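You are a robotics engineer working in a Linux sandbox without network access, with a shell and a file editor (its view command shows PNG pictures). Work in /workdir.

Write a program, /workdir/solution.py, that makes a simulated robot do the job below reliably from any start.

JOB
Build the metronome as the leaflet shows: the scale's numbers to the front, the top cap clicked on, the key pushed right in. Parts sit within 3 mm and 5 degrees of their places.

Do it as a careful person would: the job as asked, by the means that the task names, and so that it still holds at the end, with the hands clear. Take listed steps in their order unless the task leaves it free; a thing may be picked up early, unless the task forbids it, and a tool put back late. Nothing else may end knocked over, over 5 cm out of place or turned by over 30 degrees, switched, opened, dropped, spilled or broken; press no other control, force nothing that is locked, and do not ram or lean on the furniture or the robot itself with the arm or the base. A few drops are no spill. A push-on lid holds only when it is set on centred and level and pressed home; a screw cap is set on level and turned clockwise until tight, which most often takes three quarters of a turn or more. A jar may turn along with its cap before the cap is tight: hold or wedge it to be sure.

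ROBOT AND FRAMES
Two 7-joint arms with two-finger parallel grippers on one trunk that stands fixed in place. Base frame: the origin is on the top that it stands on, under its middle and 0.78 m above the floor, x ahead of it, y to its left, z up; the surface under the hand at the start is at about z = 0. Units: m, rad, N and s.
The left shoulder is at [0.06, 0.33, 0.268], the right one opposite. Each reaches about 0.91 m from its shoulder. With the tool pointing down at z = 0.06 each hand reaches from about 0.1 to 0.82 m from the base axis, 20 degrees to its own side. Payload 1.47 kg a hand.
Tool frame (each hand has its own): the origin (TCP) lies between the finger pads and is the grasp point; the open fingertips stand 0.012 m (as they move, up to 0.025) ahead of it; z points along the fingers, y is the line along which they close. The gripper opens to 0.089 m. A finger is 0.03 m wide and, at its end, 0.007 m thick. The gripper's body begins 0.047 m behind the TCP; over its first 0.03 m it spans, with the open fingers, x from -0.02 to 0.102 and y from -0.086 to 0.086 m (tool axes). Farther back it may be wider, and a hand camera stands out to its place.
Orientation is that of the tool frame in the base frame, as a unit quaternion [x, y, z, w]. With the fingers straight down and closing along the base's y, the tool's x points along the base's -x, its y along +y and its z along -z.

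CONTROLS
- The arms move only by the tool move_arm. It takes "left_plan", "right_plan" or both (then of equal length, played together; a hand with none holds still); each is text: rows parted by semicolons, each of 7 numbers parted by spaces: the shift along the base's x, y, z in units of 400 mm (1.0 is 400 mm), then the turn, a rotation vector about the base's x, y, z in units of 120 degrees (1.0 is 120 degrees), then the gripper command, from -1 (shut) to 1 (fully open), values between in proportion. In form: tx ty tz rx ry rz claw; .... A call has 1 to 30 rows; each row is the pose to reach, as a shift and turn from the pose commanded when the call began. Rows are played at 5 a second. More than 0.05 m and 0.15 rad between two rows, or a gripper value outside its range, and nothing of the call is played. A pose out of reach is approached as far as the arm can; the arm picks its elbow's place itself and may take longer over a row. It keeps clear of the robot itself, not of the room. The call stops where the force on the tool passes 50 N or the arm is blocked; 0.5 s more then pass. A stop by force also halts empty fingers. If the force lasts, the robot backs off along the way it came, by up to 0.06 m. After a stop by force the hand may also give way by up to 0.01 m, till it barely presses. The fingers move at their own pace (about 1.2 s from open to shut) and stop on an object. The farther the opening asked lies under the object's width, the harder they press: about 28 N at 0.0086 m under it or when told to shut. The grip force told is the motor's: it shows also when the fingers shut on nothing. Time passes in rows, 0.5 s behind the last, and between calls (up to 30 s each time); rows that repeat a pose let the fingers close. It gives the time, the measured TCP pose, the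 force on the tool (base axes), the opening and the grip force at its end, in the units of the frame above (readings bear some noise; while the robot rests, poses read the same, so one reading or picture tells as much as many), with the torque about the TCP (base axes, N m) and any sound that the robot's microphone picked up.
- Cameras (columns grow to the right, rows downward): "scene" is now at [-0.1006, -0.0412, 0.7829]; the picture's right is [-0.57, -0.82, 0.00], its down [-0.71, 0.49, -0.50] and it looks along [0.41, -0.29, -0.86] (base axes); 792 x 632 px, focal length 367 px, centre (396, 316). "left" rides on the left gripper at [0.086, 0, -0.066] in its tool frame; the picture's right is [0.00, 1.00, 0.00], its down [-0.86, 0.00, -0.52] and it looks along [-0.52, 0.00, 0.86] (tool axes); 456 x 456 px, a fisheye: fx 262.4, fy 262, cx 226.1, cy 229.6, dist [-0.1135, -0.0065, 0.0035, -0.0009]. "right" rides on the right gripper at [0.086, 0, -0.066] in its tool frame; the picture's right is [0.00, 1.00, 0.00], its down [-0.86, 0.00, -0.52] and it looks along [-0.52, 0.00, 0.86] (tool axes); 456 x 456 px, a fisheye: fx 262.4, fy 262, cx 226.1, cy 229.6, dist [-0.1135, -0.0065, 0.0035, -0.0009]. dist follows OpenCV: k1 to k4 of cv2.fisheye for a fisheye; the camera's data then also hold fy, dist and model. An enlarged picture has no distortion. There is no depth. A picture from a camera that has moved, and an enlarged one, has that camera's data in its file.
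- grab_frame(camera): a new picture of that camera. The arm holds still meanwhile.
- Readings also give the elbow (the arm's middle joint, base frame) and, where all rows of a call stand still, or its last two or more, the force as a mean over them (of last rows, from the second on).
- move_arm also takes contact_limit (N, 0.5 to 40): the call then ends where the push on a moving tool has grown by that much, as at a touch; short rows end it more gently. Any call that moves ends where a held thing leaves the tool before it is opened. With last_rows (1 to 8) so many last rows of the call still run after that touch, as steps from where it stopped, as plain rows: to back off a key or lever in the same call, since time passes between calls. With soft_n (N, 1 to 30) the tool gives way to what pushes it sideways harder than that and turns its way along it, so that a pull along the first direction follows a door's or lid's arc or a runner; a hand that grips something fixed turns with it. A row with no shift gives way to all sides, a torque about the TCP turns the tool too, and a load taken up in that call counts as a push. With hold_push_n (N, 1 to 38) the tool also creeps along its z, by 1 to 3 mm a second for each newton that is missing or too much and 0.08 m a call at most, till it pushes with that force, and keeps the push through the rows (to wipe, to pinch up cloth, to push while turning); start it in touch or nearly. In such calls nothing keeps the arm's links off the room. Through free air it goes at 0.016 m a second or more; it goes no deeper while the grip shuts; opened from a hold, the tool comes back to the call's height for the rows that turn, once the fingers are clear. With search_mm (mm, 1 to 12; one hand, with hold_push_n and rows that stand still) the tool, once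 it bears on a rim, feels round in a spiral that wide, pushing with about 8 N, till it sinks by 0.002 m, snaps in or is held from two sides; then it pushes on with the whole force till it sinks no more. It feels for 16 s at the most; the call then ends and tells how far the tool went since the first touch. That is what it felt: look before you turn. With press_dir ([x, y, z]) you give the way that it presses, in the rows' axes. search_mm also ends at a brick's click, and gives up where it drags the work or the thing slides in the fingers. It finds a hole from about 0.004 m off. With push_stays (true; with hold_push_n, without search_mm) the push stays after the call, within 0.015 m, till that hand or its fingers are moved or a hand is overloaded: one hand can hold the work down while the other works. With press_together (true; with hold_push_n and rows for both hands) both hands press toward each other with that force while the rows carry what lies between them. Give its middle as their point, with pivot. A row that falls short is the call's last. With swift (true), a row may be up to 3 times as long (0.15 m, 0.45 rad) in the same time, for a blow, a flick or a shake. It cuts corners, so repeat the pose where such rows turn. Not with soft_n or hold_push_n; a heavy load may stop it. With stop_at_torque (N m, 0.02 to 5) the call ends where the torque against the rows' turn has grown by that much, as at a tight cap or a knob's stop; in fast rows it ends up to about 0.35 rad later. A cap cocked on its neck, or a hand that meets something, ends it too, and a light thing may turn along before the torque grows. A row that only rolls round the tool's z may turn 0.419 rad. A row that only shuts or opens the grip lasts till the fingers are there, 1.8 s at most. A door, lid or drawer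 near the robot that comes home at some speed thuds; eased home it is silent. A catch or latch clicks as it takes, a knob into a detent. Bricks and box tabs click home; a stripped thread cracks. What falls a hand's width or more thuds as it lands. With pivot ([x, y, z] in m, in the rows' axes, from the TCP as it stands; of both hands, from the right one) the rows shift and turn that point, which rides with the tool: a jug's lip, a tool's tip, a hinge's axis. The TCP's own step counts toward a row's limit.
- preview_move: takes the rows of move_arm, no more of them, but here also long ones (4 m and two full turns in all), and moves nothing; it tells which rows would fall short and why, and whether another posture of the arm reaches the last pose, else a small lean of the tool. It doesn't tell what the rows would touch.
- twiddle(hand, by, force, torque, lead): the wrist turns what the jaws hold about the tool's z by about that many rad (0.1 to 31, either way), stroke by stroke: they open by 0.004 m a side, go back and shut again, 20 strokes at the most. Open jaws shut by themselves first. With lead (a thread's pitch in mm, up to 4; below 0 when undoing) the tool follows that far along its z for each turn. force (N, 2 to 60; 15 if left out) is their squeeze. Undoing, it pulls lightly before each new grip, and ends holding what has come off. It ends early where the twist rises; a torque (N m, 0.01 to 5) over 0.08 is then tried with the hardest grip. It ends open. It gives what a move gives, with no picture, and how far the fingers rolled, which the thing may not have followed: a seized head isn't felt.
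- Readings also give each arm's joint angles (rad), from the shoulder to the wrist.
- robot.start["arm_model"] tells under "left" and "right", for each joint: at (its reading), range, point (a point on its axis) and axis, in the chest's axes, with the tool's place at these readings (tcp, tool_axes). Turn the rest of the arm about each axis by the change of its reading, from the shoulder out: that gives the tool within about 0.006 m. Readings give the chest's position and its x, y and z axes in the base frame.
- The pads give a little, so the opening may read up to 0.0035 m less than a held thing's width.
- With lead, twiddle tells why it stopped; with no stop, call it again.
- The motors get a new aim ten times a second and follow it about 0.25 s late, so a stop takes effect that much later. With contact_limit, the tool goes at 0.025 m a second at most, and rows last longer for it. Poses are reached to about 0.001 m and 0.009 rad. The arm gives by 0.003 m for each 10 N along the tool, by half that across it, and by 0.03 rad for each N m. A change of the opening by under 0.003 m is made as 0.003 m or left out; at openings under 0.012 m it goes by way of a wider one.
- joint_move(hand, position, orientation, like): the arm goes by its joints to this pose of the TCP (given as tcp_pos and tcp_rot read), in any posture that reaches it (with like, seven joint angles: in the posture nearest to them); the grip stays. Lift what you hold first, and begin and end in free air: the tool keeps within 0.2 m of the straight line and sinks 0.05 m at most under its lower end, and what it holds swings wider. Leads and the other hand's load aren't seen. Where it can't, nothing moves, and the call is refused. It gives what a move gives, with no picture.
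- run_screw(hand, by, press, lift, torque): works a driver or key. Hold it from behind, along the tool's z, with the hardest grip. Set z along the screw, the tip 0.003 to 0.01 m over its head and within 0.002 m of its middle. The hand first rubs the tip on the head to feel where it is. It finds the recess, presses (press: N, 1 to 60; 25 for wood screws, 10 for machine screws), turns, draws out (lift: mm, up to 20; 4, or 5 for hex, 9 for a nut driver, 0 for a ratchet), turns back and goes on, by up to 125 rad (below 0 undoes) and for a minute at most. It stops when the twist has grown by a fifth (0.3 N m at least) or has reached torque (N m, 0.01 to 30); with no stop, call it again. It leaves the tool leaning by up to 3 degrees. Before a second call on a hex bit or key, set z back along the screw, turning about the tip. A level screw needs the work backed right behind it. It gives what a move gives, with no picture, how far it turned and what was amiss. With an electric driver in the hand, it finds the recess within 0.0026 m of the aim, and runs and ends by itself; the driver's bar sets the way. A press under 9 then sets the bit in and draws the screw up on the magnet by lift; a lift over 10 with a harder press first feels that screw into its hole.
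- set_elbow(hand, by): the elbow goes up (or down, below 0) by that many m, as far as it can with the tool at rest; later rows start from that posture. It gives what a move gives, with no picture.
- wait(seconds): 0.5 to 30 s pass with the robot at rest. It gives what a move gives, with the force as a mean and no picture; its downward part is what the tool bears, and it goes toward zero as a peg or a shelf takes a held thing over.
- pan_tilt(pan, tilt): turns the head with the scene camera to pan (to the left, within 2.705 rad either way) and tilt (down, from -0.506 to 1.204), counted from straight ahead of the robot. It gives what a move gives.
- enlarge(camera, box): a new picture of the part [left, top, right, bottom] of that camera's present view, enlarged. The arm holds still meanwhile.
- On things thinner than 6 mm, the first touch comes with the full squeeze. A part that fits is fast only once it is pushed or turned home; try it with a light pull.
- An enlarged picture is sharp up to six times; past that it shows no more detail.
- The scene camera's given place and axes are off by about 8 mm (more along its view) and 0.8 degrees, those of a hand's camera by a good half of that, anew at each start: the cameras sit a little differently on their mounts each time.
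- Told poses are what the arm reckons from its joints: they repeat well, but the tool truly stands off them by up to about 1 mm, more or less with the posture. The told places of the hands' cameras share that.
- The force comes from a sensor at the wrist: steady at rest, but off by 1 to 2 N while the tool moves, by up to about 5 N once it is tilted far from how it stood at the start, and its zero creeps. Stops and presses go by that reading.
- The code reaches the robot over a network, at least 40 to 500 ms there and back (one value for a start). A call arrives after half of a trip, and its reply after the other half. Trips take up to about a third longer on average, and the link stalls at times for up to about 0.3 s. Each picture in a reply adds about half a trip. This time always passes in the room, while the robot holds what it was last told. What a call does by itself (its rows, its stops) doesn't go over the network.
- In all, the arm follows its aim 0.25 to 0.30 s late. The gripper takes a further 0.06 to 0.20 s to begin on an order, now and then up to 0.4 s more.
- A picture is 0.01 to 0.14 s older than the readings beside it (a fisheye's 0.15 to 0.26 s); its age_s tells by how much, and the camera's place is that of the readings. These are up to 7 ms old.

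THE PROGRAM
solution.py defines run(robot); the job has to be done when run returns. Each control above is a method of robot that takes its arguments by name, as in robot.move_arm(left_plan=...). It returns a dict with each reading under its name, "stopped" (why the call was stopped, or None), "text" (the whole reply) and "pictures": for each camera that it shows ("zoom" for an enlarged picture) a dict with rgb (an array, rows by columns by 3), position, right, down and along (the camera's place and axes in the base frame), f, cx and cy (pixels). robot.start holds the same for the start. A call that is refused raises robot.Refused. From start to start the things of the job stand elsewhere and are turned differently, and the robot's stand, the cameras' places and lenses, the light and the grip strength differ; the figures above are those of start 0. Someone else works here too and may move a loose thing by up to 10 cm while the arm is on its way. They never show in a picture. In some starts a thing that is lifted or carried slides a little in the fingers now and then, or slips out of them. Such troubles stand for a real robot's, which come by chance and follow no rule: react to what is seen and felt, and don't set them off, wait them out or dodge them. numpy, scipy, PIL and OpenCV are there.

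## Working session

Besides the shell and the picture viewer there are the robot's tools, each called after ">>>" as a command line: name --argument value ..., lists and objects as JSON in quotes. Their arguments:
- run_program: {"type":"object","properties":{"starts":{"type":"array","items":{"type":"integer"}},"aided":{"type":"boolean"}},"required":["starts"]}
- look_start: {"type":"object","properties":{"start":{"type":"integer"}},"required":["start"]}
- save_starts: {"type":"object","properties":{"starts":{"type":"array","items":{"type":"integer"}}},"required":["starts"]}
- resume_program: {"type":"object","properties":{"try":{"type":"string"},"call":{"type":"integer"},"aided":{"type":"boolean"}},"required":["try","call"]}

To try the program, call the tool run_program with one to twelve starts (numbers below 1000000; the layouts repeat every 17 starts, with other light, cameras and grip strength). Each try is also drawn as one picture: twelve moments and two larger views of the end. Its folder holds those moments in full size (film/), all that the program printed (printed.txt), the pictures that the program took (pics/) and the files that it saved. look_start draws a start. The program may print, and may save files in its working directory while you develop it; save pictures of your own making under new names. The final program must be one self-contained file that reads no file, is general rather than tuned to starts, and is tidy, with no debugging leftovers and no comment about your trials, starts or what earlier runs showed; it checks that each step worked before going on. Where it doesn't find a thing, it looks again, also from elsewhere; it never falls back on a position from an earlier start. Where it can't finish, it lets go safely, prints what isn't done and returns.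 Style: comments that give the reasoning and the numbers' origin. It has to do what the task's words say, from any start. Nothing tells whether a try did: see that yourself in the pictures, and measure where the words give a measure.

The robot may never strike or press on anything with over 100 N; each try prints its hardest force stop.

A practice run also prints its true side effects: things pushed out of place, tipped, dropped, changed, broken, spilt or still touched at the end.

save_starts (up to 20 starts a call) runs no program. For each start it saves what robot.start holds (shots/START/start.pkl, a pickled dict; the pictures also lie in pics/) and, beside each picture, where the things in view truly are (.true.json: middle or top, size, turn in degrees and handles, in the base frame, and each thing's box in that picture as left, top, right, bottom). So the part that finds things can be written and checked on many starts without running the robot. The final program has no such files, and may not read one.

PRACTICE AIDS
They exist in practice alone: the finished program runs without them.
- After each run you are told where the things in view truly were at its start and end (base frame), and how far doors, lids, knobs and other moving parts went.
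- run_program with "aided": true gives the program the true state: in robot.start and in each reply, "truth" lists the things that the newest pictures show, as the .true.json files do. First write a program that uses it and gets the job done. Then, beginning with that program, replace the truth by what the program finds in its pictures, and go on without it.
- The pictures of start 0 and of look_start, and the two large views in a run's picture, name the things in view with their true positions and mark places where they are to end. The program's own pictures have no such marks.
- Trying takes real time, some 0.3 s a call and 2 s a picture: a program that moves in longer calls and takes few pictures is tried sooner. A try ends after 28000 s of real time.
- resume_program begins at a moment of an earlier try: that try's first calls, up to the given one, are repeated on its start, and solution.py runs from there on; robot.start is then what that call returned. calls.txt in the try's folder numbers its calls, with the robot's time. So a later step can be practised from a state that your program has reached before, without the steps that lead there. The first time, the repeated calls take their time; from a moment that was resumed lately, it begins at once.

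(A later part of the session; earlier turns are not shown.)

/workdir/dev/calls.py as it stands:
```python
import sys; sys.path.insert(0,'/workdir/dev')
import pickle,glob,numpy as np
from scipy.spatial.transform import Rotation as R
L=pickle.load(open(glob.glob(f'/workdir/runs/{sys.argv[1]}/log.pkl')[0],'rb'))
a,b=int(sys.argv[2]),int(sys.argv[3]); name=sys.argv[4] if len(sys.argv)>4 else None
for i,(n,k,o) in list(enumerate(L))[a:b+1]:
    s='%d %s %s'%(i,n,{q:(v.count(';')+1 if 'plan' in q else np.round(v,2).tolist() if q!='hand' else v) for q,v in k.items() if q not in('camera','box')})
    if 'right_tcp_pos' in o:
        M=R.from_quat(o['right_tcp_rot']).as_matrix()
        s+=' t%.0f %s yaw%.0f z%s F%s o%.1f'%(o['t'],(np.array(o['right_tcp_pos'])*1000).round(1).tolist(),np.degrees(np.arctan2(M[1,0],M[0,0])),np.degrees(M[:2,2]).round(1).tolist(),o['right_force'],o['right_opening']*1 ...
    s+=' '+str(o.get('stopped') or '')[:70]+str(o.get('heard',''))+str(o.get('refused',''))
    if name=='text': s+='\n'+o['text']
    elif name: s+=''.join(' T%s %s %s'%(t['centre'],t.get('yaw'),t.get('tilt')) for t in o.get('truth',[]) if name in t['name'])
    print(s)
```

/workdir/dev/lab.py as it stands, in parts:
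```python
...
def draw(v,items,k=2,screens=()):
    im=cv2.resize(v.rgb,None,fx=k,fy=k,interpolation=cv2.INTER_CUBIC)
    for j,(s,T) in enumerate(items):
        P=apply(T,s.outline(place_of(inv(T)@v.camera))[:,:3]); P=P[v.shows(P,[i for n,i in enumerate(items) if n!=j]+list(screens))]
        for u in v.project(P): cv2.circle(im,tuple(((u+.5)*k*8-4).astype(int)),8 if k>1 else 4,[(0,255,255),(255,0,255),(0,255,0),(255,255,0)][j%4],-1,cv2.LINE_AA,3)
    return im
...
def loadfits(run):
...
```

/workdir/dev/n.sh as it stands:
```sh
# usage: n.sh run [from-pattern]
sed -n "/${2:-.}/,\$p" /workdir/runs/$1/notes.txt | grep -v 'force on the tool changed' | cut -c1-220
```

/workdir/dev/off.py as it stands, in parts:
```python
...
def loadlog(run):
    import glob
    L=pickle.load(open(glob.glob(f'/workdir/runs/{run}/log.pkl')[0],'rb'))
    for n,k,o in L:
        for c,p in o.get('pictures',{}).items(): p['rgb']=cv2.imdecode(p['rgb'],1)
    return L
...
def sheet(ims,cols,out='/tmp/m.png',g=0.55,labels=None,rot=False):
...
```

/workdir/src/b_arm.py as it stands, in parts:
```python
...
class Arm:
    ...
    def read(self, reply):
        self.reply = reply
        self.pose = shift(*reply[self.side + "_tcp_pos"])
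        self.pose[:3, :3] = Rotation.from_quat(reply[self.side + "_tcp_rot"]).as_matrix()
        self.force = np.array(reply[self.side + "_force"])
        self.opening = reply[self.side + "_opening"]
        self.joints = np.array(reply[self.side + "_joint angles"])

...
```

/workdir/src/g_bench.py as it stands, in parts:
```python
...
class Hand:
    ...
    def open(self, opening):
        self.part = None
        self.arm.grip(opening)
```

>>> run_program --starts '[1]' --aided true

```text
start 1: the program ran to its end; ended at 405 s after 226 calls; force stops 0; side effects: none; picture: runs/016_start1/film.png
truly, at the start (base frame, m): clockwork movement middle [0.219, -0.02, 0.028], turned -85.0 degrees; tempo scale middle [0.309, -0.175, 0.083], turned -90.0 degrees; pendulum rod middle [0.302, -0.103, 0.086], turned -90.0 degrees; sliding weight middle [0.214, -0.165, 0.016], turned 12.0 degrees; pyramid case middle [0.196, -0.472, 0.1], turned 40.0 degrees; winding key middle [0.211, -0.601, 0.022], turned -90.0 degrees; top cap middle [0.296, -0.595, 0.022], turned -90.0 degrees; mug middle [0.588, -0.119, 0.588], turned -95.0 degrees; silver bangle middle [0.28, -0.82, 0.006], turned 0.0 degrees; desk calculator middle [0.594, -0.287, 0.549], turned 3.0 degrees; bench lamp middle [0.501, 0.01, 0.228], turned -90.0 degrees; ultrasonic cleaner start button middle [0.407, -0.72, 0.048], slid to -0.0 (shut 0.0, open 0.003); running medal middle [0.36, -0.83, 0.003], turned 0.0 degrees; denim patch middle [0.263, -0.996, 0.001], its own corners [[0.198, -1.065, 0.001], [0.326, -1.058, 0.005], [0.325, -0.931, 0.001], [0.197, -0.937, 0.001]], 100% lying open; leaflet middle [0.45, -0.31, 0.154], turned -90.0 degrees
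truly, at the end (base frame, m): clockwork movement middle [0.259, -0.303, 0.044], turned -91.0 degrees; tempo scale middle [0.262, -0.304, 0.127], turned -91.0 degrees; pendulum rod middle [0.237, -0.303, 0.116], turned -111.0 degrees; sliding weight middle [0.249, -0.304, 0.134], turned 22.0 degrees; pyramid case middle [0.263, -0.305, 0.116], turned -90.0 degrees; winding key middle [0.255, -0.347, 0.047], turned -92.0 degrees; top cap middle [0.25, -0.304, 0.219], turned -90.0 degrees; metronome plinth middle [0.261, -0.304, 0.023], turned -90.0 degrees; project board middle [0.259, -0.31, 0.019], turned -90.0 degrees; leaflet middle [0.45, -0.31, 0.154], turned -90.0 degrees; battery charger middle [0.452, -0.42, 0.016], turned -90.0 degrees; blue ink bottle middle [0.53, 0.33, 0.587], turned -83.0 degrees; bottom right small parts cabinet drawer middle [0.296, 0.814, 0.369], slid to 0.0 (shut 0.0, open 0.125); ultrasonic cleaner start button middle [0.407, -0.72, 0.048], slid to -0.0 (shut 0.0, open 0.003); ultrasonic cleaner lid middle [0.497, -0.66, 0.124], turned to -0.0 degrees (shut 0.0, open 100.0); ultrasonic cleaner middle [0.478, -0.66, 0.06], turned -90.0 degrees
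truly, parts that move: ultrasonic cleaner start button slides from 0 (shut) to 3 (open) mm: -0 at the start, -0 to -0 on the way, -0 at the end; ultrasonic cleaner lid turns from 0 (shut) to 100 (open) degrees: -0 at the start, -0 to -0 on the way, -0 at the end; bench lamp switch slides from 0 (shut) to 2 (open) mm: -0 at the start, -0 to -0 on the way, -0 at the end; bottom right small parts cabinet drawer slides from 0 (shut) to 125 (open) mm: 0 at the start, 0 to 0 on the way, 0 at the end
```

```bash
cd /workdir; grep 'check\|search\| left' runs/016_start1/notes.txt | head -9; sh dev/n.sh 016_start1 '== wei'
```

```text
36 left 0.83 force [-0.3 -0.2 -0.1] at [-0.6 -0.0 0.9 -0.1 0.1 0.1] []
45 check plinth [-0.3 0.5 0.2 0.3 0.4 0.1] 0.62
45 check movement [-1.7 0.2 16.2 -0.2 -0.1 -0.0] 0.71
62 left 11.92 force [-0.3 -0.1 0.6] at [-0.1 -0.4 11.9 0.1 0.1 -0.1] []
63 search 5.00 force [-0.3 -0.2 0.5] at [0.6 1.9 -0.1 -0.0 0.1 0.0]
64 left -0.08 force [-0.6 0.1 0.5]
73 check movement [-1.8 1.2 16.3 -0.0 -0.4 -0.8] 0.53
73 check scale [-3.3 0.5 43.6 0.5 0.2 -0.5] 0.80
89 left -0.84 force [0.0 -0.1 0.5] at [0.1 0.2 -0.8 -0.3 -0.1 -0.1] []
97 == weight 0
99 see weight [-0.2 -0.1 -0.1 0.0 0.0 0.1] 0.82
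102 see weight [-0.3 -0.2 -0.1 0.0 0.0 0.3] 0.69
103 opening 19.20 force [-0.3 0.4 0.1]
105 held weight [-0.6 -0.1 -0.5 -0.0 0.4 -0.0] 0.75
111 held weight [-0.7 -0.1 -0.6 0.0 0.4 -0.0] 0.73
111 base rod [-1.1 -0.0 -0.0 -1.0 -0.4 0.0] 0.41
113 miss [0.1 0.2 0.1]
114 miss [-0.6 0.2 -1.7]
115 miss [-0.8 -0.3 -3.7]
116 left 72.39 force [0.2 -0.2 -7.4] at [0.5 0.4 72.4 0.0 -0.3 -0.0] []
117 stop fell short
117 search 24.50 force [-1.0 2.1 -1.6] at [1.9 -1.0 -2.3 0.2 0.1 1.5]
118 left -1.65 force [-0.3 1.3 -4.5]
124 press -1.8:-2 -2.0:-0 -2.3:1 -2.6:5 -2.9:7 -2.9:9
125 eased -2.79 force [-1.0 0.5 3.9]
127 stop fell short
129 check scale [-4.5 0.5 44.3 1.0 5.7 -0.5] 0.84
129 check rod [-20.9 1.0 30.8 -1.4 -1.4 -1.0] 0.38
129 check weight [-17.3 1.0 118.4 -0.2 2.1 -1.1] 0.17
129 == case 0
131 see case [-0.6 -0.3 0.1 -0.1 -0.1 -0.1] 0.82
134 see case [-0.1 -0.2 -0.1 -0.0 0.0 0.1] 0.79
135 opening 54.00 force [-0.8 0.3 0.1]
137 held case [0.1 -0.3 0.1 -0.0 -0.1 -0.2] 0.81
140 held case [0.2 0.1 0.2 0.1 -0.2 -0.2] 0.79
140 base plinth [1.5 0.2 -0.0 0.0 0.0 0.0] 0.42
142 miss [-1.1 -0.8 -0.0]
143 miss [-0.3 0.2 -0.8]
144 miss [0.3 -0.6 -1.1]
146 left 0.05 force [-0.6 -0.1 1.9] at [0.4 0.7 0.1 0.2 -0.2 -0.3] []
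149 press 0.1:4 -0.0:8 -0.0:10
150 eased 0.05 force [-0.3 0.2 2.1]
154 check plinth [-0.2 2.8 -1.1 -0.4 -0.7 -0.1] 0.69
154 check case [2.1 -0.9 15.8 0.1 0.1 -0.5] 0.73
154 == cap 2
157 see cap [-0.0 1.2 0.4 -0.0 0.0 0.2] 0.72
160 see cap [-0.3 -0.0 -0.1 -0.0 -0.0 0.1] 0.68
161 opening 17.50 force [-0.2 0.3 -0.3]
163 held cap [0.6 0.6 1.2 3.0 -0.0 -0.2] 0.77
166 held cap [0.5 0.7 1.3 3.4 -0.0 -0.3] 0.75
166 base case [-0.5 1.2 0.1 -0.1 0.0 0.0] 0.73
168 miss [-0.4 0.3 0.0]
169 miss [-0.5 0.1 0.1]
170 miss [0.4 -0.5 0.3]
171 left 2.97 force [-0.3 -0.4 0.6] at [0.3 0.0 3.0 -0.1 -0.1 -0.2] []
185 press 2.9:2 2.8:6 2.7:8 1.7:10heard: snap 1.6:13 1.0:15 0.7:18 0.6:19 0.8:23 0.7:26 0.7:28 0.6:32 0.6:34 0.6:38
186 eased 0.57 force [0.5 -1.6 7.7]
188 stop fell short
191 check case [3.0 0.2 15.9 0.4 0.3 -0.5] 0.90
191 check cap [-9.4 0.6 196.7 0.8 0.0 -0.3] 0.70
191 == key 0
194 see key [0.3 1.5 0.1 -0.1 -0.1 0.0] 0.69
197 see key [0.1 -1.0 0.1 -0.1 -0.1 -0.0] 0.62
198 opening 4.00 force [-0.3 0.3 -0.3]
200 held key [-0.2 0.7 1.4 0.8 -0.0 0.1] 0.34
203 held key [-0.1 0.9 0.7 0.0 -0.0 0.1] 0.34
203 base plinth [-0.2 -1.2 -0.1 0.1 0.0 0.3] 0.57
205 miss [0.1 0.2 -0.3]
206 miss [-0.5 -0.3 0.2]
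207 miss [-0.6 -0.0 -0.0]
208 left 12.05 force [-0.2 0.4 -0.4] at [-0.1 -12.1 -0.1 -0.0 0.1 -0.1] []
209 stop stopped in row 3 (right hand): it sank and bears again, or is held from two sides; the commanded pose is now the measured one
209 search 3.90 force [0.5 -0.4 0.0] at [0.3 -4.6 1.5 -0.0 -0.1 -0.3]
210 left 3.95 force [0.2 1.4 0.0]
221 press 3.7:2 3.5:4 2.9:6 0.8:6 -0.4:7 -2.4:6 -3.7:6 -4.9:6 -6.6:7 -7.6:8 -9.8:7
222 eased -9.23 force [2.3 -0.3 0.1]
226 check movement [-2.3 -0.3 15.9 0.1 -0.1 -0.8] 0.00
226 check case [2.8 3.0 17.0 -0.5 0.4 -0.5] 0.63
226 check key [-6.2 -40.8 40.9 -0.3 -2.6 -0.9] 0.48
```

```bash
cd /workdir && python dev/calls.py 016_start1 109 129 weight | cut -c1-260; python dev/calls.py 016_start1 109 118 rod | sed 's/.* T\[/[/' | tr '\n' ' ';echo; python dev/calls.py 016_start1 109 118 scale | sed 's/.* T\[/[/' | tr '\n' ' '; echo; for n in 'winding' plinth case; do python dev/calls.py 016_start1 207 223 $n | sed 's/.* T\[/[/' | tr '\n' ' '; echo; done; sed -n '/^97/p' runs/016_start1/notes.txt
cat > dev/show.py <<'E'
exec(open('/workdir/dev/lab.py').read())
# usage: show.py run cols call[r] ...   (r: raw)
F=loadfits(sys.argv[1]); ims=[]; L=None
for a in sys.argv[3:]:
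    c=int(a.rstrip('r')); fs=[f for f in F if c in [v.call for v in f['views']]]
    if not fs or a[-1]=='r':
        L=L or loadlog(sys.argv[1]); ims.append(cv2.resize(list(L[c][2]['pictures'].values())[0]['rgb'],(456,456))); continue
    v=[v for v in fs[0]['views'] if v.call==c][0]; best={}
    for f in fs:
        if f['name'] not in best or f['out'][1]>best[f['name']]['out'][1]: best[f['name']]=f
    ims.append(draw(v,[(f['shape'],f['out'][0]) for f in best.values()],1))
sheet(ims,int(sys.argv[2]),rot=True,g=.7,labels=sys.argv[3:])
E
python dev/show.py 016_start1 4 97 108 111 129r 163 166 203 226r
```

```text
109 move_arm {'right_plan': 6} t208 [241.6, -312.3, 250.9] yaw-1 z[-2.3, 0.8] F[-0.3, 0.7, -0.9] o19.2  T[0.248, -0.312, 0.227] 22.0 2
110 enlarge {}  T[0.248, -0.312, 0.227] 22.0 2
111 enlarge {}  T[0.248, -0.312, 0.227] 22.0 2
112 move_arm {'right_plan': 1} t210 [239.3, -308.2, 250.5] yaw-1 z[-1.8, -0.1] F[-0.2, 0.4, -0.8] o19.2  T[0.246, -0.308, 0.226] 22.0 1
113 move_arm {'right_plan': 3} t211 [238.7, -308.4, 234.4] yaw-1 z[-1.8, -0.1] F[-0.1, 0.4, -0.8] o19.2  T[0.245, -0.308, 0.21] 22.0 1
114 move_arm {'right_plan': 1} t212 [239.2, -308.4, 234.2] yaw-1 z[-1.5, -0.2] F[0.0, 0.5, 3.0] o19.2  T[0.246, -0.308, 0.21] 22.0 1
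115 move_arm {'right_plan': 1} t213 [239.2, -307.9, 234.2] yaw-1 z[-1.3, -0.2] F[-0.1, 0.6, 6.4] o19.2  T[0.246, -0.308, 0.21] 22.0 1
116 move_arm {'right_plan': 30, 'contact_limit': 4} t215 [239.1, -307.8, 230.9] yaw-1 z[-1.6, -0.2] F[0.1, 0.4, -1.0] o19.2 stopped in row 5 (right hand): the force on the tool changed by as muc T[0.247, -0.308, 0.208] 23.0 22
117 move_arm {'right_plan': 3, 'hold_push_n': 5, 'search_mm': 2.5, 'press_dir': [-0.04, -0.01, -1.0]} t239 [238.0, -309.9, 156.2] yaw0 z[-1.9, -0.0] F[-1.1, 2.7, 4.8] o19.2  T[0.245, -0.31, 0.133] 24.0 21
118 move_arm {'right_plan': 2, 'contact_limit': 4} t240 [238.1, -310.9, 156.9] yaw-1 z[-1.9, 0.0] F[-0.4, 1.9, 1.9] o19.2 stopped in row 2 (right hand): the force on the tool changed by as muc T[0.245, -0.311, 0.134] 23.0 21
119 move_arm {'right_plan': 1} t241 [238.4, -310.8, 156.7] yaw-1 z[-1.9, 0.0] F[-0.7, 1.3, 4.0] o19.2  T[0.246, -0.311, 0.134] 23.0 21
120 move_arm {'right_plan': 1} t242 [238.4, -310.4, 156.5] yaw-1 z[-1.9, -0.2] F[-0.4, 0.5, 6.0] o19.2  T[0.246, -0.31, 0.133] 23.0 21
121 move_arm {'right_plan': 1} t243 [238.4, -310.9, 156.2] yaw-1 z[-1.9, 0.1] F[-0.6, 1.3, 7.9] o19.2  T[0.246, -0.311, 0.133] 23.0 21
122 move_arm {'right_plan': 1} t244 [238.7, -310.7, 155.9] yaw-1 z[-1.9, 0.0] F[-1.1, 1.0, 11.3] o19.2  T[0.246, -0.311, 0.133] 23.0 21
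123 move_arm {'right_plan': 1} t245 [239.5, -310.4, 155.6] yaw-1 z[-1.9, 0.0] F[-1.6, 1.1, 13.4] o19.2  T[0.247, -0.311, 0.133] 23.0 21
124 move_arm {'right_plan': 1} t245 [239.2, -310.4, 155.6] yaw-1 z[-1.8, 0.0] F[-0.8, 1.1, 15.1] o19.2  T[0.246, -0.31, 0.133] 23.0 21
125 move_arm {'right_plan': 1} t246 [239.3, -310.3, 155.7] yaw-1 z[-1.8, 0.0] F[-1.1, 1.1, 10.3] o19.2  T[0.246, -0.31, 0.133] 23.0 21
126 move_arm {'right_plan': 3} t249 [239.1, -310.5, 156.5] yaw-1 z[-2.2, 0.0] F[0.4, 1.0, 0.1] o27.6  T[0.246, -0.31, 0.133] 23.0 19
127 move_arm {'right_plan': 8} t251 [239.9, -310.8, 236.1] yaw-1 z[-1.8, -0.3] F[-0.2, 0.7, -0.2] o27.6  T[0.249, -0.31, 0.133] 23.0 17
128 move_arm {'right_plan': 14} t254 [253.0, -272.9, 272.8] yaw75 z[-5.7, -20.5] F[-0.5, 1.1, -0.8] o88.8  T[0.249, -0.31, 0.133] 23.0 17
129 enlarge {}  T[0.249, -0.31, 0.133] 23.0 17
[0.242, -0.309, 0.116] -106.0 2 [0.242, -0.309, 0.116] -106.0 2 [0.242, -0.309, 0.116] -106.0 2 [0.242, -0.309, 0.116] -106.0 2 [0.242, -0.309, 0.116] -106.0 2 [0.242, -0.309, 0.116] -106.0 2 [0.242, -0.309, 0.116] -106.0 2 [0.237, -0.309, 0.116] -107.0 2 [0.233, -0.311, 0.116] -111.0 5 [0.233, -0.311, 0.116] -112.0 5 
[0.256, -0.309, 0.127] -90.0 0 [0.256, -0.309, 0.127] -90.0 0 [0.256, -0.309, 0.127] -90.0 0 [0.256, -0.309, 0.127] -90.0 0 [0.256, -0.309, 0.127] -90.0 0 [0.256, -0.309, 0.127] -90.0 0 [0.256, -0.309, 0.127] -90.0 0 [0.255, -0.309, 0.127] -91.0 0 [0.259, -0.31, 0.127] -90.0 4 [0.259, -0.311, 0.128] -91.0 4 
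[0.254, -0.376, 0.045] -91.0 0 [0.254, -0.369, 0.045] -91.0 0 [0.255, -0.361, 0.047] -91.0 1 [0.255, -0.361, 0.047] -91.0 1 [0.255, -0.36, 0.047] -91.0 1 [0.255, -0.36, 0.047] -91.0 0 [0.255, -0.36, 0.047] -91.0 0 [0.255, -0.358, 0.048] -91.0 0 [0.255, -0.356, 0.048] -91.0 0 [0.255, -0.354, 0.047] -91.0 0 [0.255, -0.353, 0.047] -91.0 0 [0.255, -0.352, 0.047] -91.0 0 [0.256, -0.35, 0.048] -91.0 0 [0.256, -0.349, 0.048] -91.0 0 [0.256, -0.347, 0.048] -91.0 1 [0.255, -0.347, 0.047] -92.0 1 [0.255, -0.347, 0.047] -92.0 1 
[0.26, -0.31, 0.023] -90.0 0 [0.26, -0.31, 0.023] -90.0 0 [0.26, -0.309, 0.023] -90.0 0 [0.26, -0.309, 0.023] -90.0 0 [0.26, -0.309, 0.023] -90.0 0 [0.26, -0.309, 0.023] -90.0 0 [0.26, -0.309, 0.023] -90.0 0 [0.26, -0.308, 0.023] -90.0 0 [0.26, -0.308, 0.023] -90.0 0 [0.26, -0.308, 0.023] -90.0 0 [0.26, -0.308, 0.023] -90.0 0 [0.26, -0.308, 0.023] -90.0 0 [0.261, -0.307, 0.023] -90.0 0 [0.261, -0.306, 0.023] -90.0 0 [0.261, -0.304, 0.023] -90.0 0 [0.261, -0.304, 0.023] -90.0 0 [0.261, -0.304, 0.023] -90.0 0 
[0.262, -0.309, 0.116] -91.0 0 [0.262, -0.309, 0.116] -90.0 0 [0.262, -0.309, 0.116] -90.0 0 [0.262, -0.309, 0.116] -90.0 0 [0.262, -0.309, 0.116] -90.0 0 [0.262, -0.309, 0.116] -90.0 0 [0.262, -0.309, 0.116] -90.0 0 [0.262, -0.308, 0.116] -90.0 0 [0.262, -0.308, 0.116] -90.0 0 [0.262, -0.308, 0.116] -90.0 0 [0.262, -0.308, 0.116] -90.0 0 [0.262, -0.308, 0.116] -90.0 0 [0.263, -0.307, 0.116] -90.0 0 [0.263, -0.306, 0.116] -90.0 0 [0.263, -0.305, 0.116] -90.0 0 [0.263, -0.305, 0.116] -90.0 0 [0.263, -0.305, 0.116] -90.0 0 
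97 check movement [-2.3 1.6 16.2 -0.1 -0.3 -1.3] 0.61
97 check rod [-19.9 1.1 30.8 0.7 2.4 -1.1] 0.51
97 == weight 0
```

View /tmp/m.png

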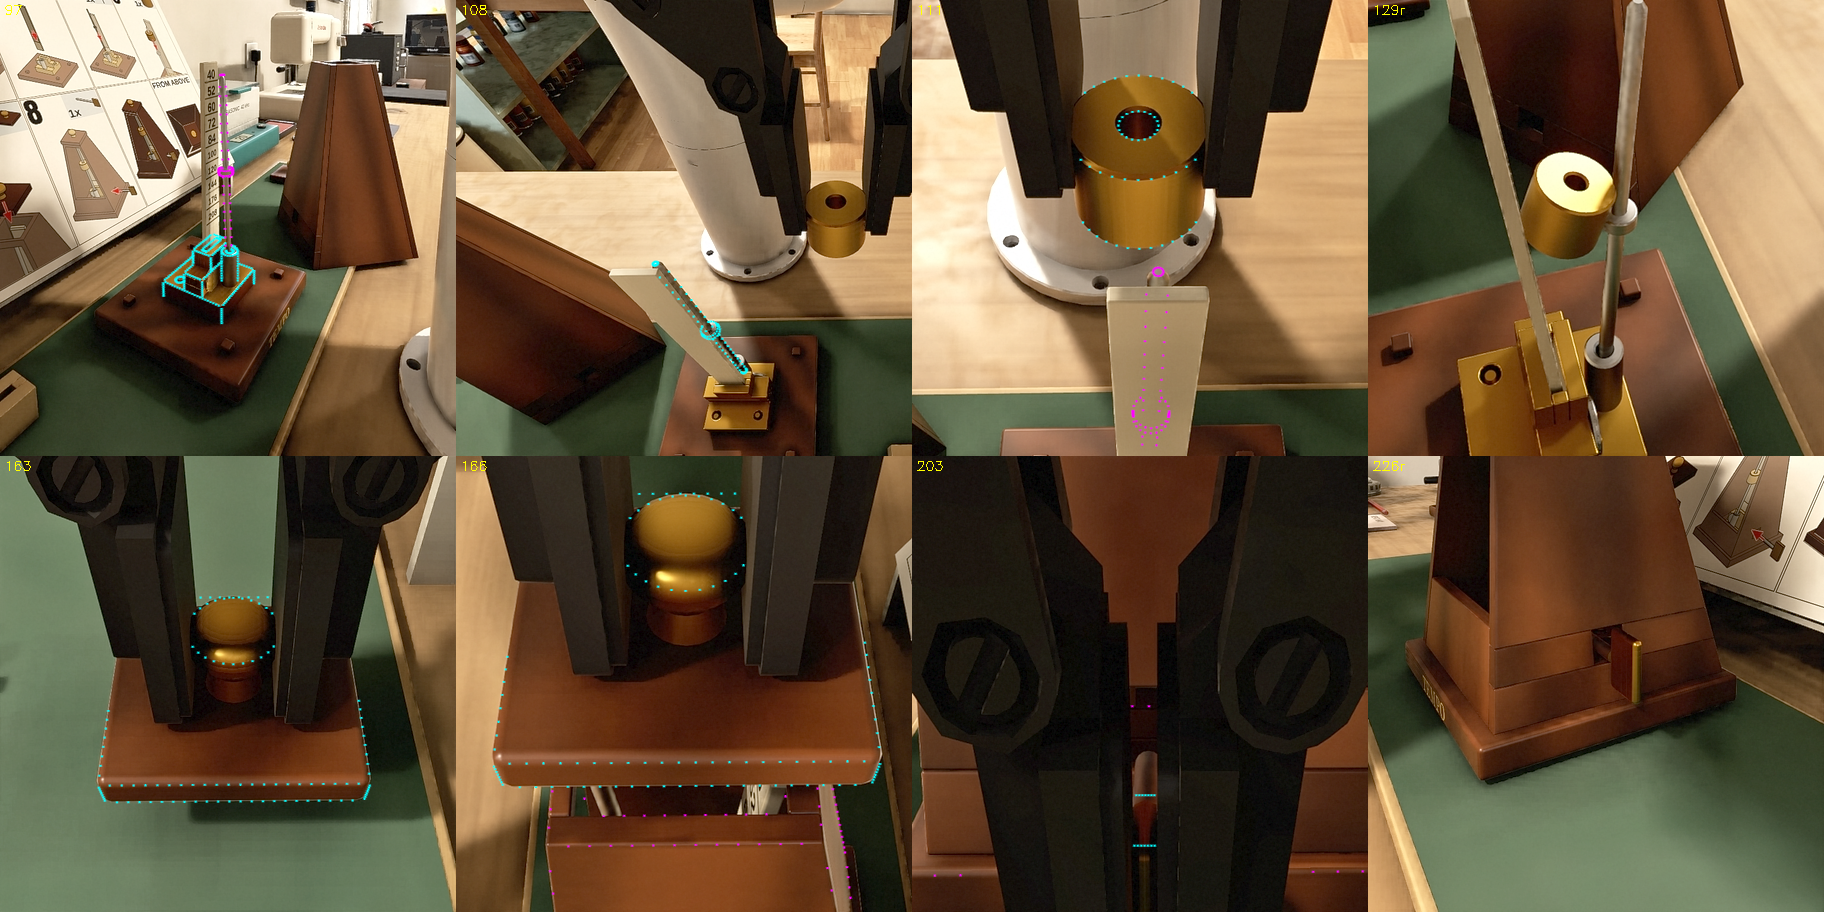

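```bash
cd /workdir && wc -l src/*.py && cat src/a_geom.py src/b_arm.py src/c_shape.py
```

```text
   96 src/a_geom.py
   95 src/b_arm.py
  103 src/c_shape.py
  193 src/d_parts.py
  237 src/e_vision.py
   54 src/f_camera.py
  139 src/g_bench.py
  229 src/h_job.py
 1146 total
"""Builds the metronome in the leaflet's order with the right arm.

Every part is described by its edges. The hand camera is first calibrated on
the plinth; after that a part is found by fitting its edges to pictures, is
looked at again in the fingers, and is steered onto its seat by what one and
the same picture shows of both. It is lowered under a force limit, and its
place is measured once more after the hand has let go.

Poses are 4 x 4 matrices in the base frame; units are m, rad and N.
"""
import cv2
import numpy as np
from scipy.optimize import least_squares
from scipy.spatial import ConvexHull
from scipy.spatial.transform import Rotation

MM = 0.001
DEG = np.pi / 180
inv = np.linalg.inv
norm = np.linalg.norm


class Trouble(Exception):
    """A step did not go as it should; it may be tried again."""


# ------------------------------------------------------------------ geometry

def shift(x=0.0, y=0.0, z=0.0):
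    pose = np.eye(4)
    pose[:3, 3] = x, y, z
    return pose


def turn(x=0.0, y=0.0, z=0.0):
    """The pose that turns by the rotation vector (x, y, z)."""
    pose = np.eye(4)
    pose[:3, :3] = cv2.Rodrigues(np.array([x, y, z], float))[0]
    return pose


def nudge(six):
    """The pose for three shifts and three turns."""
    pose = turn(*six[3:])
    pose[:3, 3] = six[:3]
    return pose


def place_of(pose):
    return pose[:3, 3].copy()


def turn_of(pose):
    return Rotation.from_matrix(pose[:3, :3]).as_rotvec()


def moved_to(pose, place):
    pose = pose.copy()
    pose[:3, 3] = place
    return pose


def at_height(pose, z):
    return moved_to(pose, (pose[0, 3], pose[1, 3], z))


def apply(pose, points):
    return np.asarray(points) @ pose[:3, :3].T + pose[:3, 3]


def unit(vectors):
    return vectors / np.maximum(norm(vectors, axis=-1, keepdims=True), 1e-12)


def wrap(angle, period=2 * np.pi, middle=0.0):
    """The angle, changed by whole periods to lie nearest to middle."""
    return (angle - middle + period / 2) % period - period / 2 + middle


def yaw_of(pose):
    """Heading of the x axis, read off the y axis, which a lean leaves level."""
    side = np.sign(pose[2, 2])
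    return np.arctan2(-side * pose[0, 1], side * pose[1, 1])


def tilt_of(pose):
    return np.arccos(np.clip(pose[2, 2], -1, 1))


def hand_pose(place, yaw, lean=0.0):
    """Fingers down, with the camera on the side that yaw points to.

    A lean above zero tips the fingers toward the camera's side, so that the
    camera looks more steeply down.
    """
    return shift(*place) @ turn(z=yaw) @ turn(x=np.pi) @ turn(y=lean)


# ----------------------------------------------------------------------- arm

FULL_OPENING = 0.089
ROW_SHIFT, ROW_TURN = 0.4, 120 * DEG        # the units of a row


def finger_reach(opening):
    """How far the fingertips stand ahead of the TCP at this opening.

    The fingers swing on 55 mm links, which stand straight at an opening of
    18 mm: that gives the stated 12 mm when open and 25 mm at the most.
    """
    return np.sqrt(0.055 ** 2 - (opening / 2 - 0.009) ** 2) - 0.030


def rows_between(start, goal, step=0.035, swing=0.0):
    """Evenly spaced poses up to goal. swing tells about how far the yaw changes."""
    swing = wrap(yaw_of(goal) - yaw_of(start), middle=swing)
    tip = turn_of(inv(turn(z=swing) @ start) @ goal)
    way = place_of(goal) - place_of(start)
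    # A row may turn by 0.15 rad at the most.
    count = int(np.ceil(max(norm(way) / step, (abs(swing) + norm(tip)) / 0.14, 1)))
    return [moved_to(turn(z=swing * share) @ start @ turn(*tip * share),
                     place_of(start) + way * share)
            for share in np.arange(1, count + 1) / count]


class Arm:
    """One arm: turns absolute poses into rows and keeps the last readings."""

    def __init__(self, robot, side):
        self.robot, self.side = robot, side
        self.model = robot.start["arm_model"][side]
        self.read(robot.start)
        self.aim = self.pose
        self.asked = FULL_OPENING

    def read(self, reply):
        self.reply = reply
        self.pose = shift(*reply[self.side + "_tcp_pos"])
        self.pose[:3, :3] = Rotation.from_quat(reply[self.side + "_tcp_rot"]).as_matrix()
        self.force = np.array(reply[self.side + "_force"])
        self.opening = reply[self.side + "_opening"]
        self.joints = np.array(reply[self.side + "_joint angles"])

    def wound_yaw(self):
        """The hand's yaw, counted on past a half turn as the wrist is wound.

        With the last joint at zero the camera faces away from the shoulder.
        """
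        outward = place_of(self.pose) - self.model["point"][0]
        middle = np.arctan2(outward[1], outward[0]) + self.model["axis"][6][2] * self.joints[6]
        return wrap(yaw_of(self.aim), middle=middle)

    def play(self, poses, **options):
        """Plays the poses as rows. Returns why they stopped, or None."""
        poses = list(poses)
        while poses:
            rows, last = [], None
            while poses and len(rows) < 30:
                spin = turn_of(poses[0] @ inv(self.aim))
                if norm(spin) > 2.9:        # a rotation vector flips at a half turn
                    break
                last = poses.pop(0)
                step = place_of(last) - place_of(self.aim)
                row = [*step / ROW_SHIFT, *spin / ROW_TURN, 2 * self.asked / FULL_OPENING - 1]
                rows.append(" ".join("%.6f" % number for number in row))
            self.read(self.robot.move_arm(**{self.side + "_plan": "; ".join(rows)}, **options))
            # Twice the stated accuracy and twice the arm's give under the present force.
            slack = 2 * MM + 0.6 * MM * norm(self.force)
            short = ("out of reach" in self.reply["text"]
                     or norm(place_of(last) - place_of(self.pose)) > slack)
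            if "lies on the row's line" in (self.reply["stopped"] or ""):
                way = unit(place_of(last) - place_of(self.aim))
                self.aim = shift(*way * (way @ (place_of(self.pose) - place_of(last)))) @ last
                return self.reply["stopped"]
            if self.reply["stopped"] or short:
                self.aim = self.pose
                return self.reply["stopped"] or "fell short"
            self.aim = last
        return None

    def move(self, goal, step=0.035, rest=0, **options):
        """Goes straight to goal and stays there for rest rows."""
        return self.play(rows_between(self.aim, goal, step) + [goal] * rest, **options)

    def set_opening(self, opening):
        """Sets the opening that the next rows ask for."""
        self.asked = min(opening, FULL_OPENING)

    def grip(self, opening):
        self.set_opening(opening)
        return self.play([self.aim] * 3)


# -------------------------------------------------------------------- shapes

def rectangle(xs, ys, z):
    return [(xs[0], ys[0], z), (xs[1], ys[0], z), (xs[1], ys[1], z), (xs[0], ys[1], z)]


class Shape:
    """A thing's edges, as points with tangents, and the solids that hide them.

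    It is built in mm and kept in m.
    """

    def __init__(self, spacing=2.0):
        self.spacing = spacing
        self.edges, self.barrels, self.solids, self.bounds = [], [], [], []
        self.corners = np.zeros((0, 3))

    def line(self, start, end):
        start, end = np.array(start, float), np.array(end, float)
        # A long edge errs as a whole, so it must not outweigh the short ones by much.
        count = int(np.clip(norm(end - start) / self.spacing, 8, 22))
        points = np.linspace(start, end, count + 2)[1:-1]
        self.edges.append(np.c_[points * MM, np.tile(unit(end - start), (len(points), 1))])
        return self

    def loop(self, corners):
        for index, corner in enumerate(corners):
            self.line(corners[index - 1], corner)
        return self

    def circle(self, centre, radius, axis):
        first = unit(np.cross(axis, np.roll(axis, 1)))
        angles = np.linspace(0, 2 * np.pi, max(int(7 * radius / self.spacing), 20), endpoint=False)
        spokes = np.outer(np.cos(angles), first) + np.outer(np.sin(angles), np.cross(axis, first))
        return np.c_[(centre + radius * spokes) * MM, np.cross(axis, spokes)]

    def ring(self, centre, radius):
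        self.edges.append(self.circle(centre, radius, (0, 0, 1)))
        return self

    def solid(self, corners):
        corners = np.array(corners) * MM
        self.corners = np.vstack([self.corners, corners])
        self.bounds.append((corners.min(axis=0), corners.max(axis=0)))
        self.solids.append(np.unique(ConvexHull(corners).equations.round(7), axis=0))
        return self

    def frustum(self, foot, top, with_foot=False):
        for low, high in zip(foot, top):
            self.line(low, high)
        if with_foot:
            self.loop(foot)
        return self.loop(top).solid(foot + top)

    def block(self, xs, ys, zs, with_foot=False):
        return self.frustum(rectangle(xs, ys, zs[0]), rectangle(xs, ys, zs[1]), with_foot)

    def screen(self, xs, ys, zs):
        """A block that only hides."""
        return self.solid(rectangle(xs, ys, zs[0]) + rectangle(xs, ys, zs[1]))

    def barrel(self, start, end, radius):
        """A cylinder; its two outlines depend on where it is seen from."""
        axis = self.line(start, end).edges.pop()
        self.barrels.append((axis, radius * MM))
        rims = [self.circle(centre, radius, axis[0, 3:])[:, :3] for centre in (start, end)]
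        return self.solid(np.vstack(rims) / MM)

    def hides(self, points, eye):
        """Which points a solid hides from the eye (both in the shape's frame)."""
        hidden = np.zeros(len(points), bool)
        for planes in self.solids:
            # The solid is shrunk a little, so that it does not hide its own edges.
            outside = points @ planes[:, :3].T + planes[:, 3] + 0.15 * MM
            rate = (eye - points) @ planes[:, :3].T + 1e-12
            crossing = -outside / rate
            enter = np.where(rate < 0, crossing, 0).max(axis=1)
            leave = np.where(rate > 0, crossing, 1).min(axis=1)
            hidden |= np.maximum(enter, 0) < np.minimum(leave, 1)
        return hidden

    def outline(self, eye):
        """The edge points that the eye sees, each with its tangent."""
        edges = list(self.edges)
        for axis, radius in self.barrels:
            aside = np.c_[radius * unit(np.cross(axis[:, 3:], eye - axis[:, :3])), 0 * axis[:, 3:]]
            edges += [axis + aside, axis - aside]
        edges = np.vstack(edges)
        return edges[~self.hides(edges[:, :3], eye)]

    def points(self):
        edges = self.edges + [axis for axis, _ in self.barrels]
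        return np.vstack([self.corners] + [edge[:, :3] for edge in edges])

    def gap(self, points, enough):
        """How far the nearest of the points is from the shape, up to enough."""
        for planes, (low, high) in zip(self.solids, self.bounds):
            near = points[((points > low - enough) & (points < high + enough)).all(axis=1)]
            if len(near):
                enough = min(enough, (planes[:, :3] @ near.T + planes[:, 3:]).max(axis=0).min())
        return enough
```

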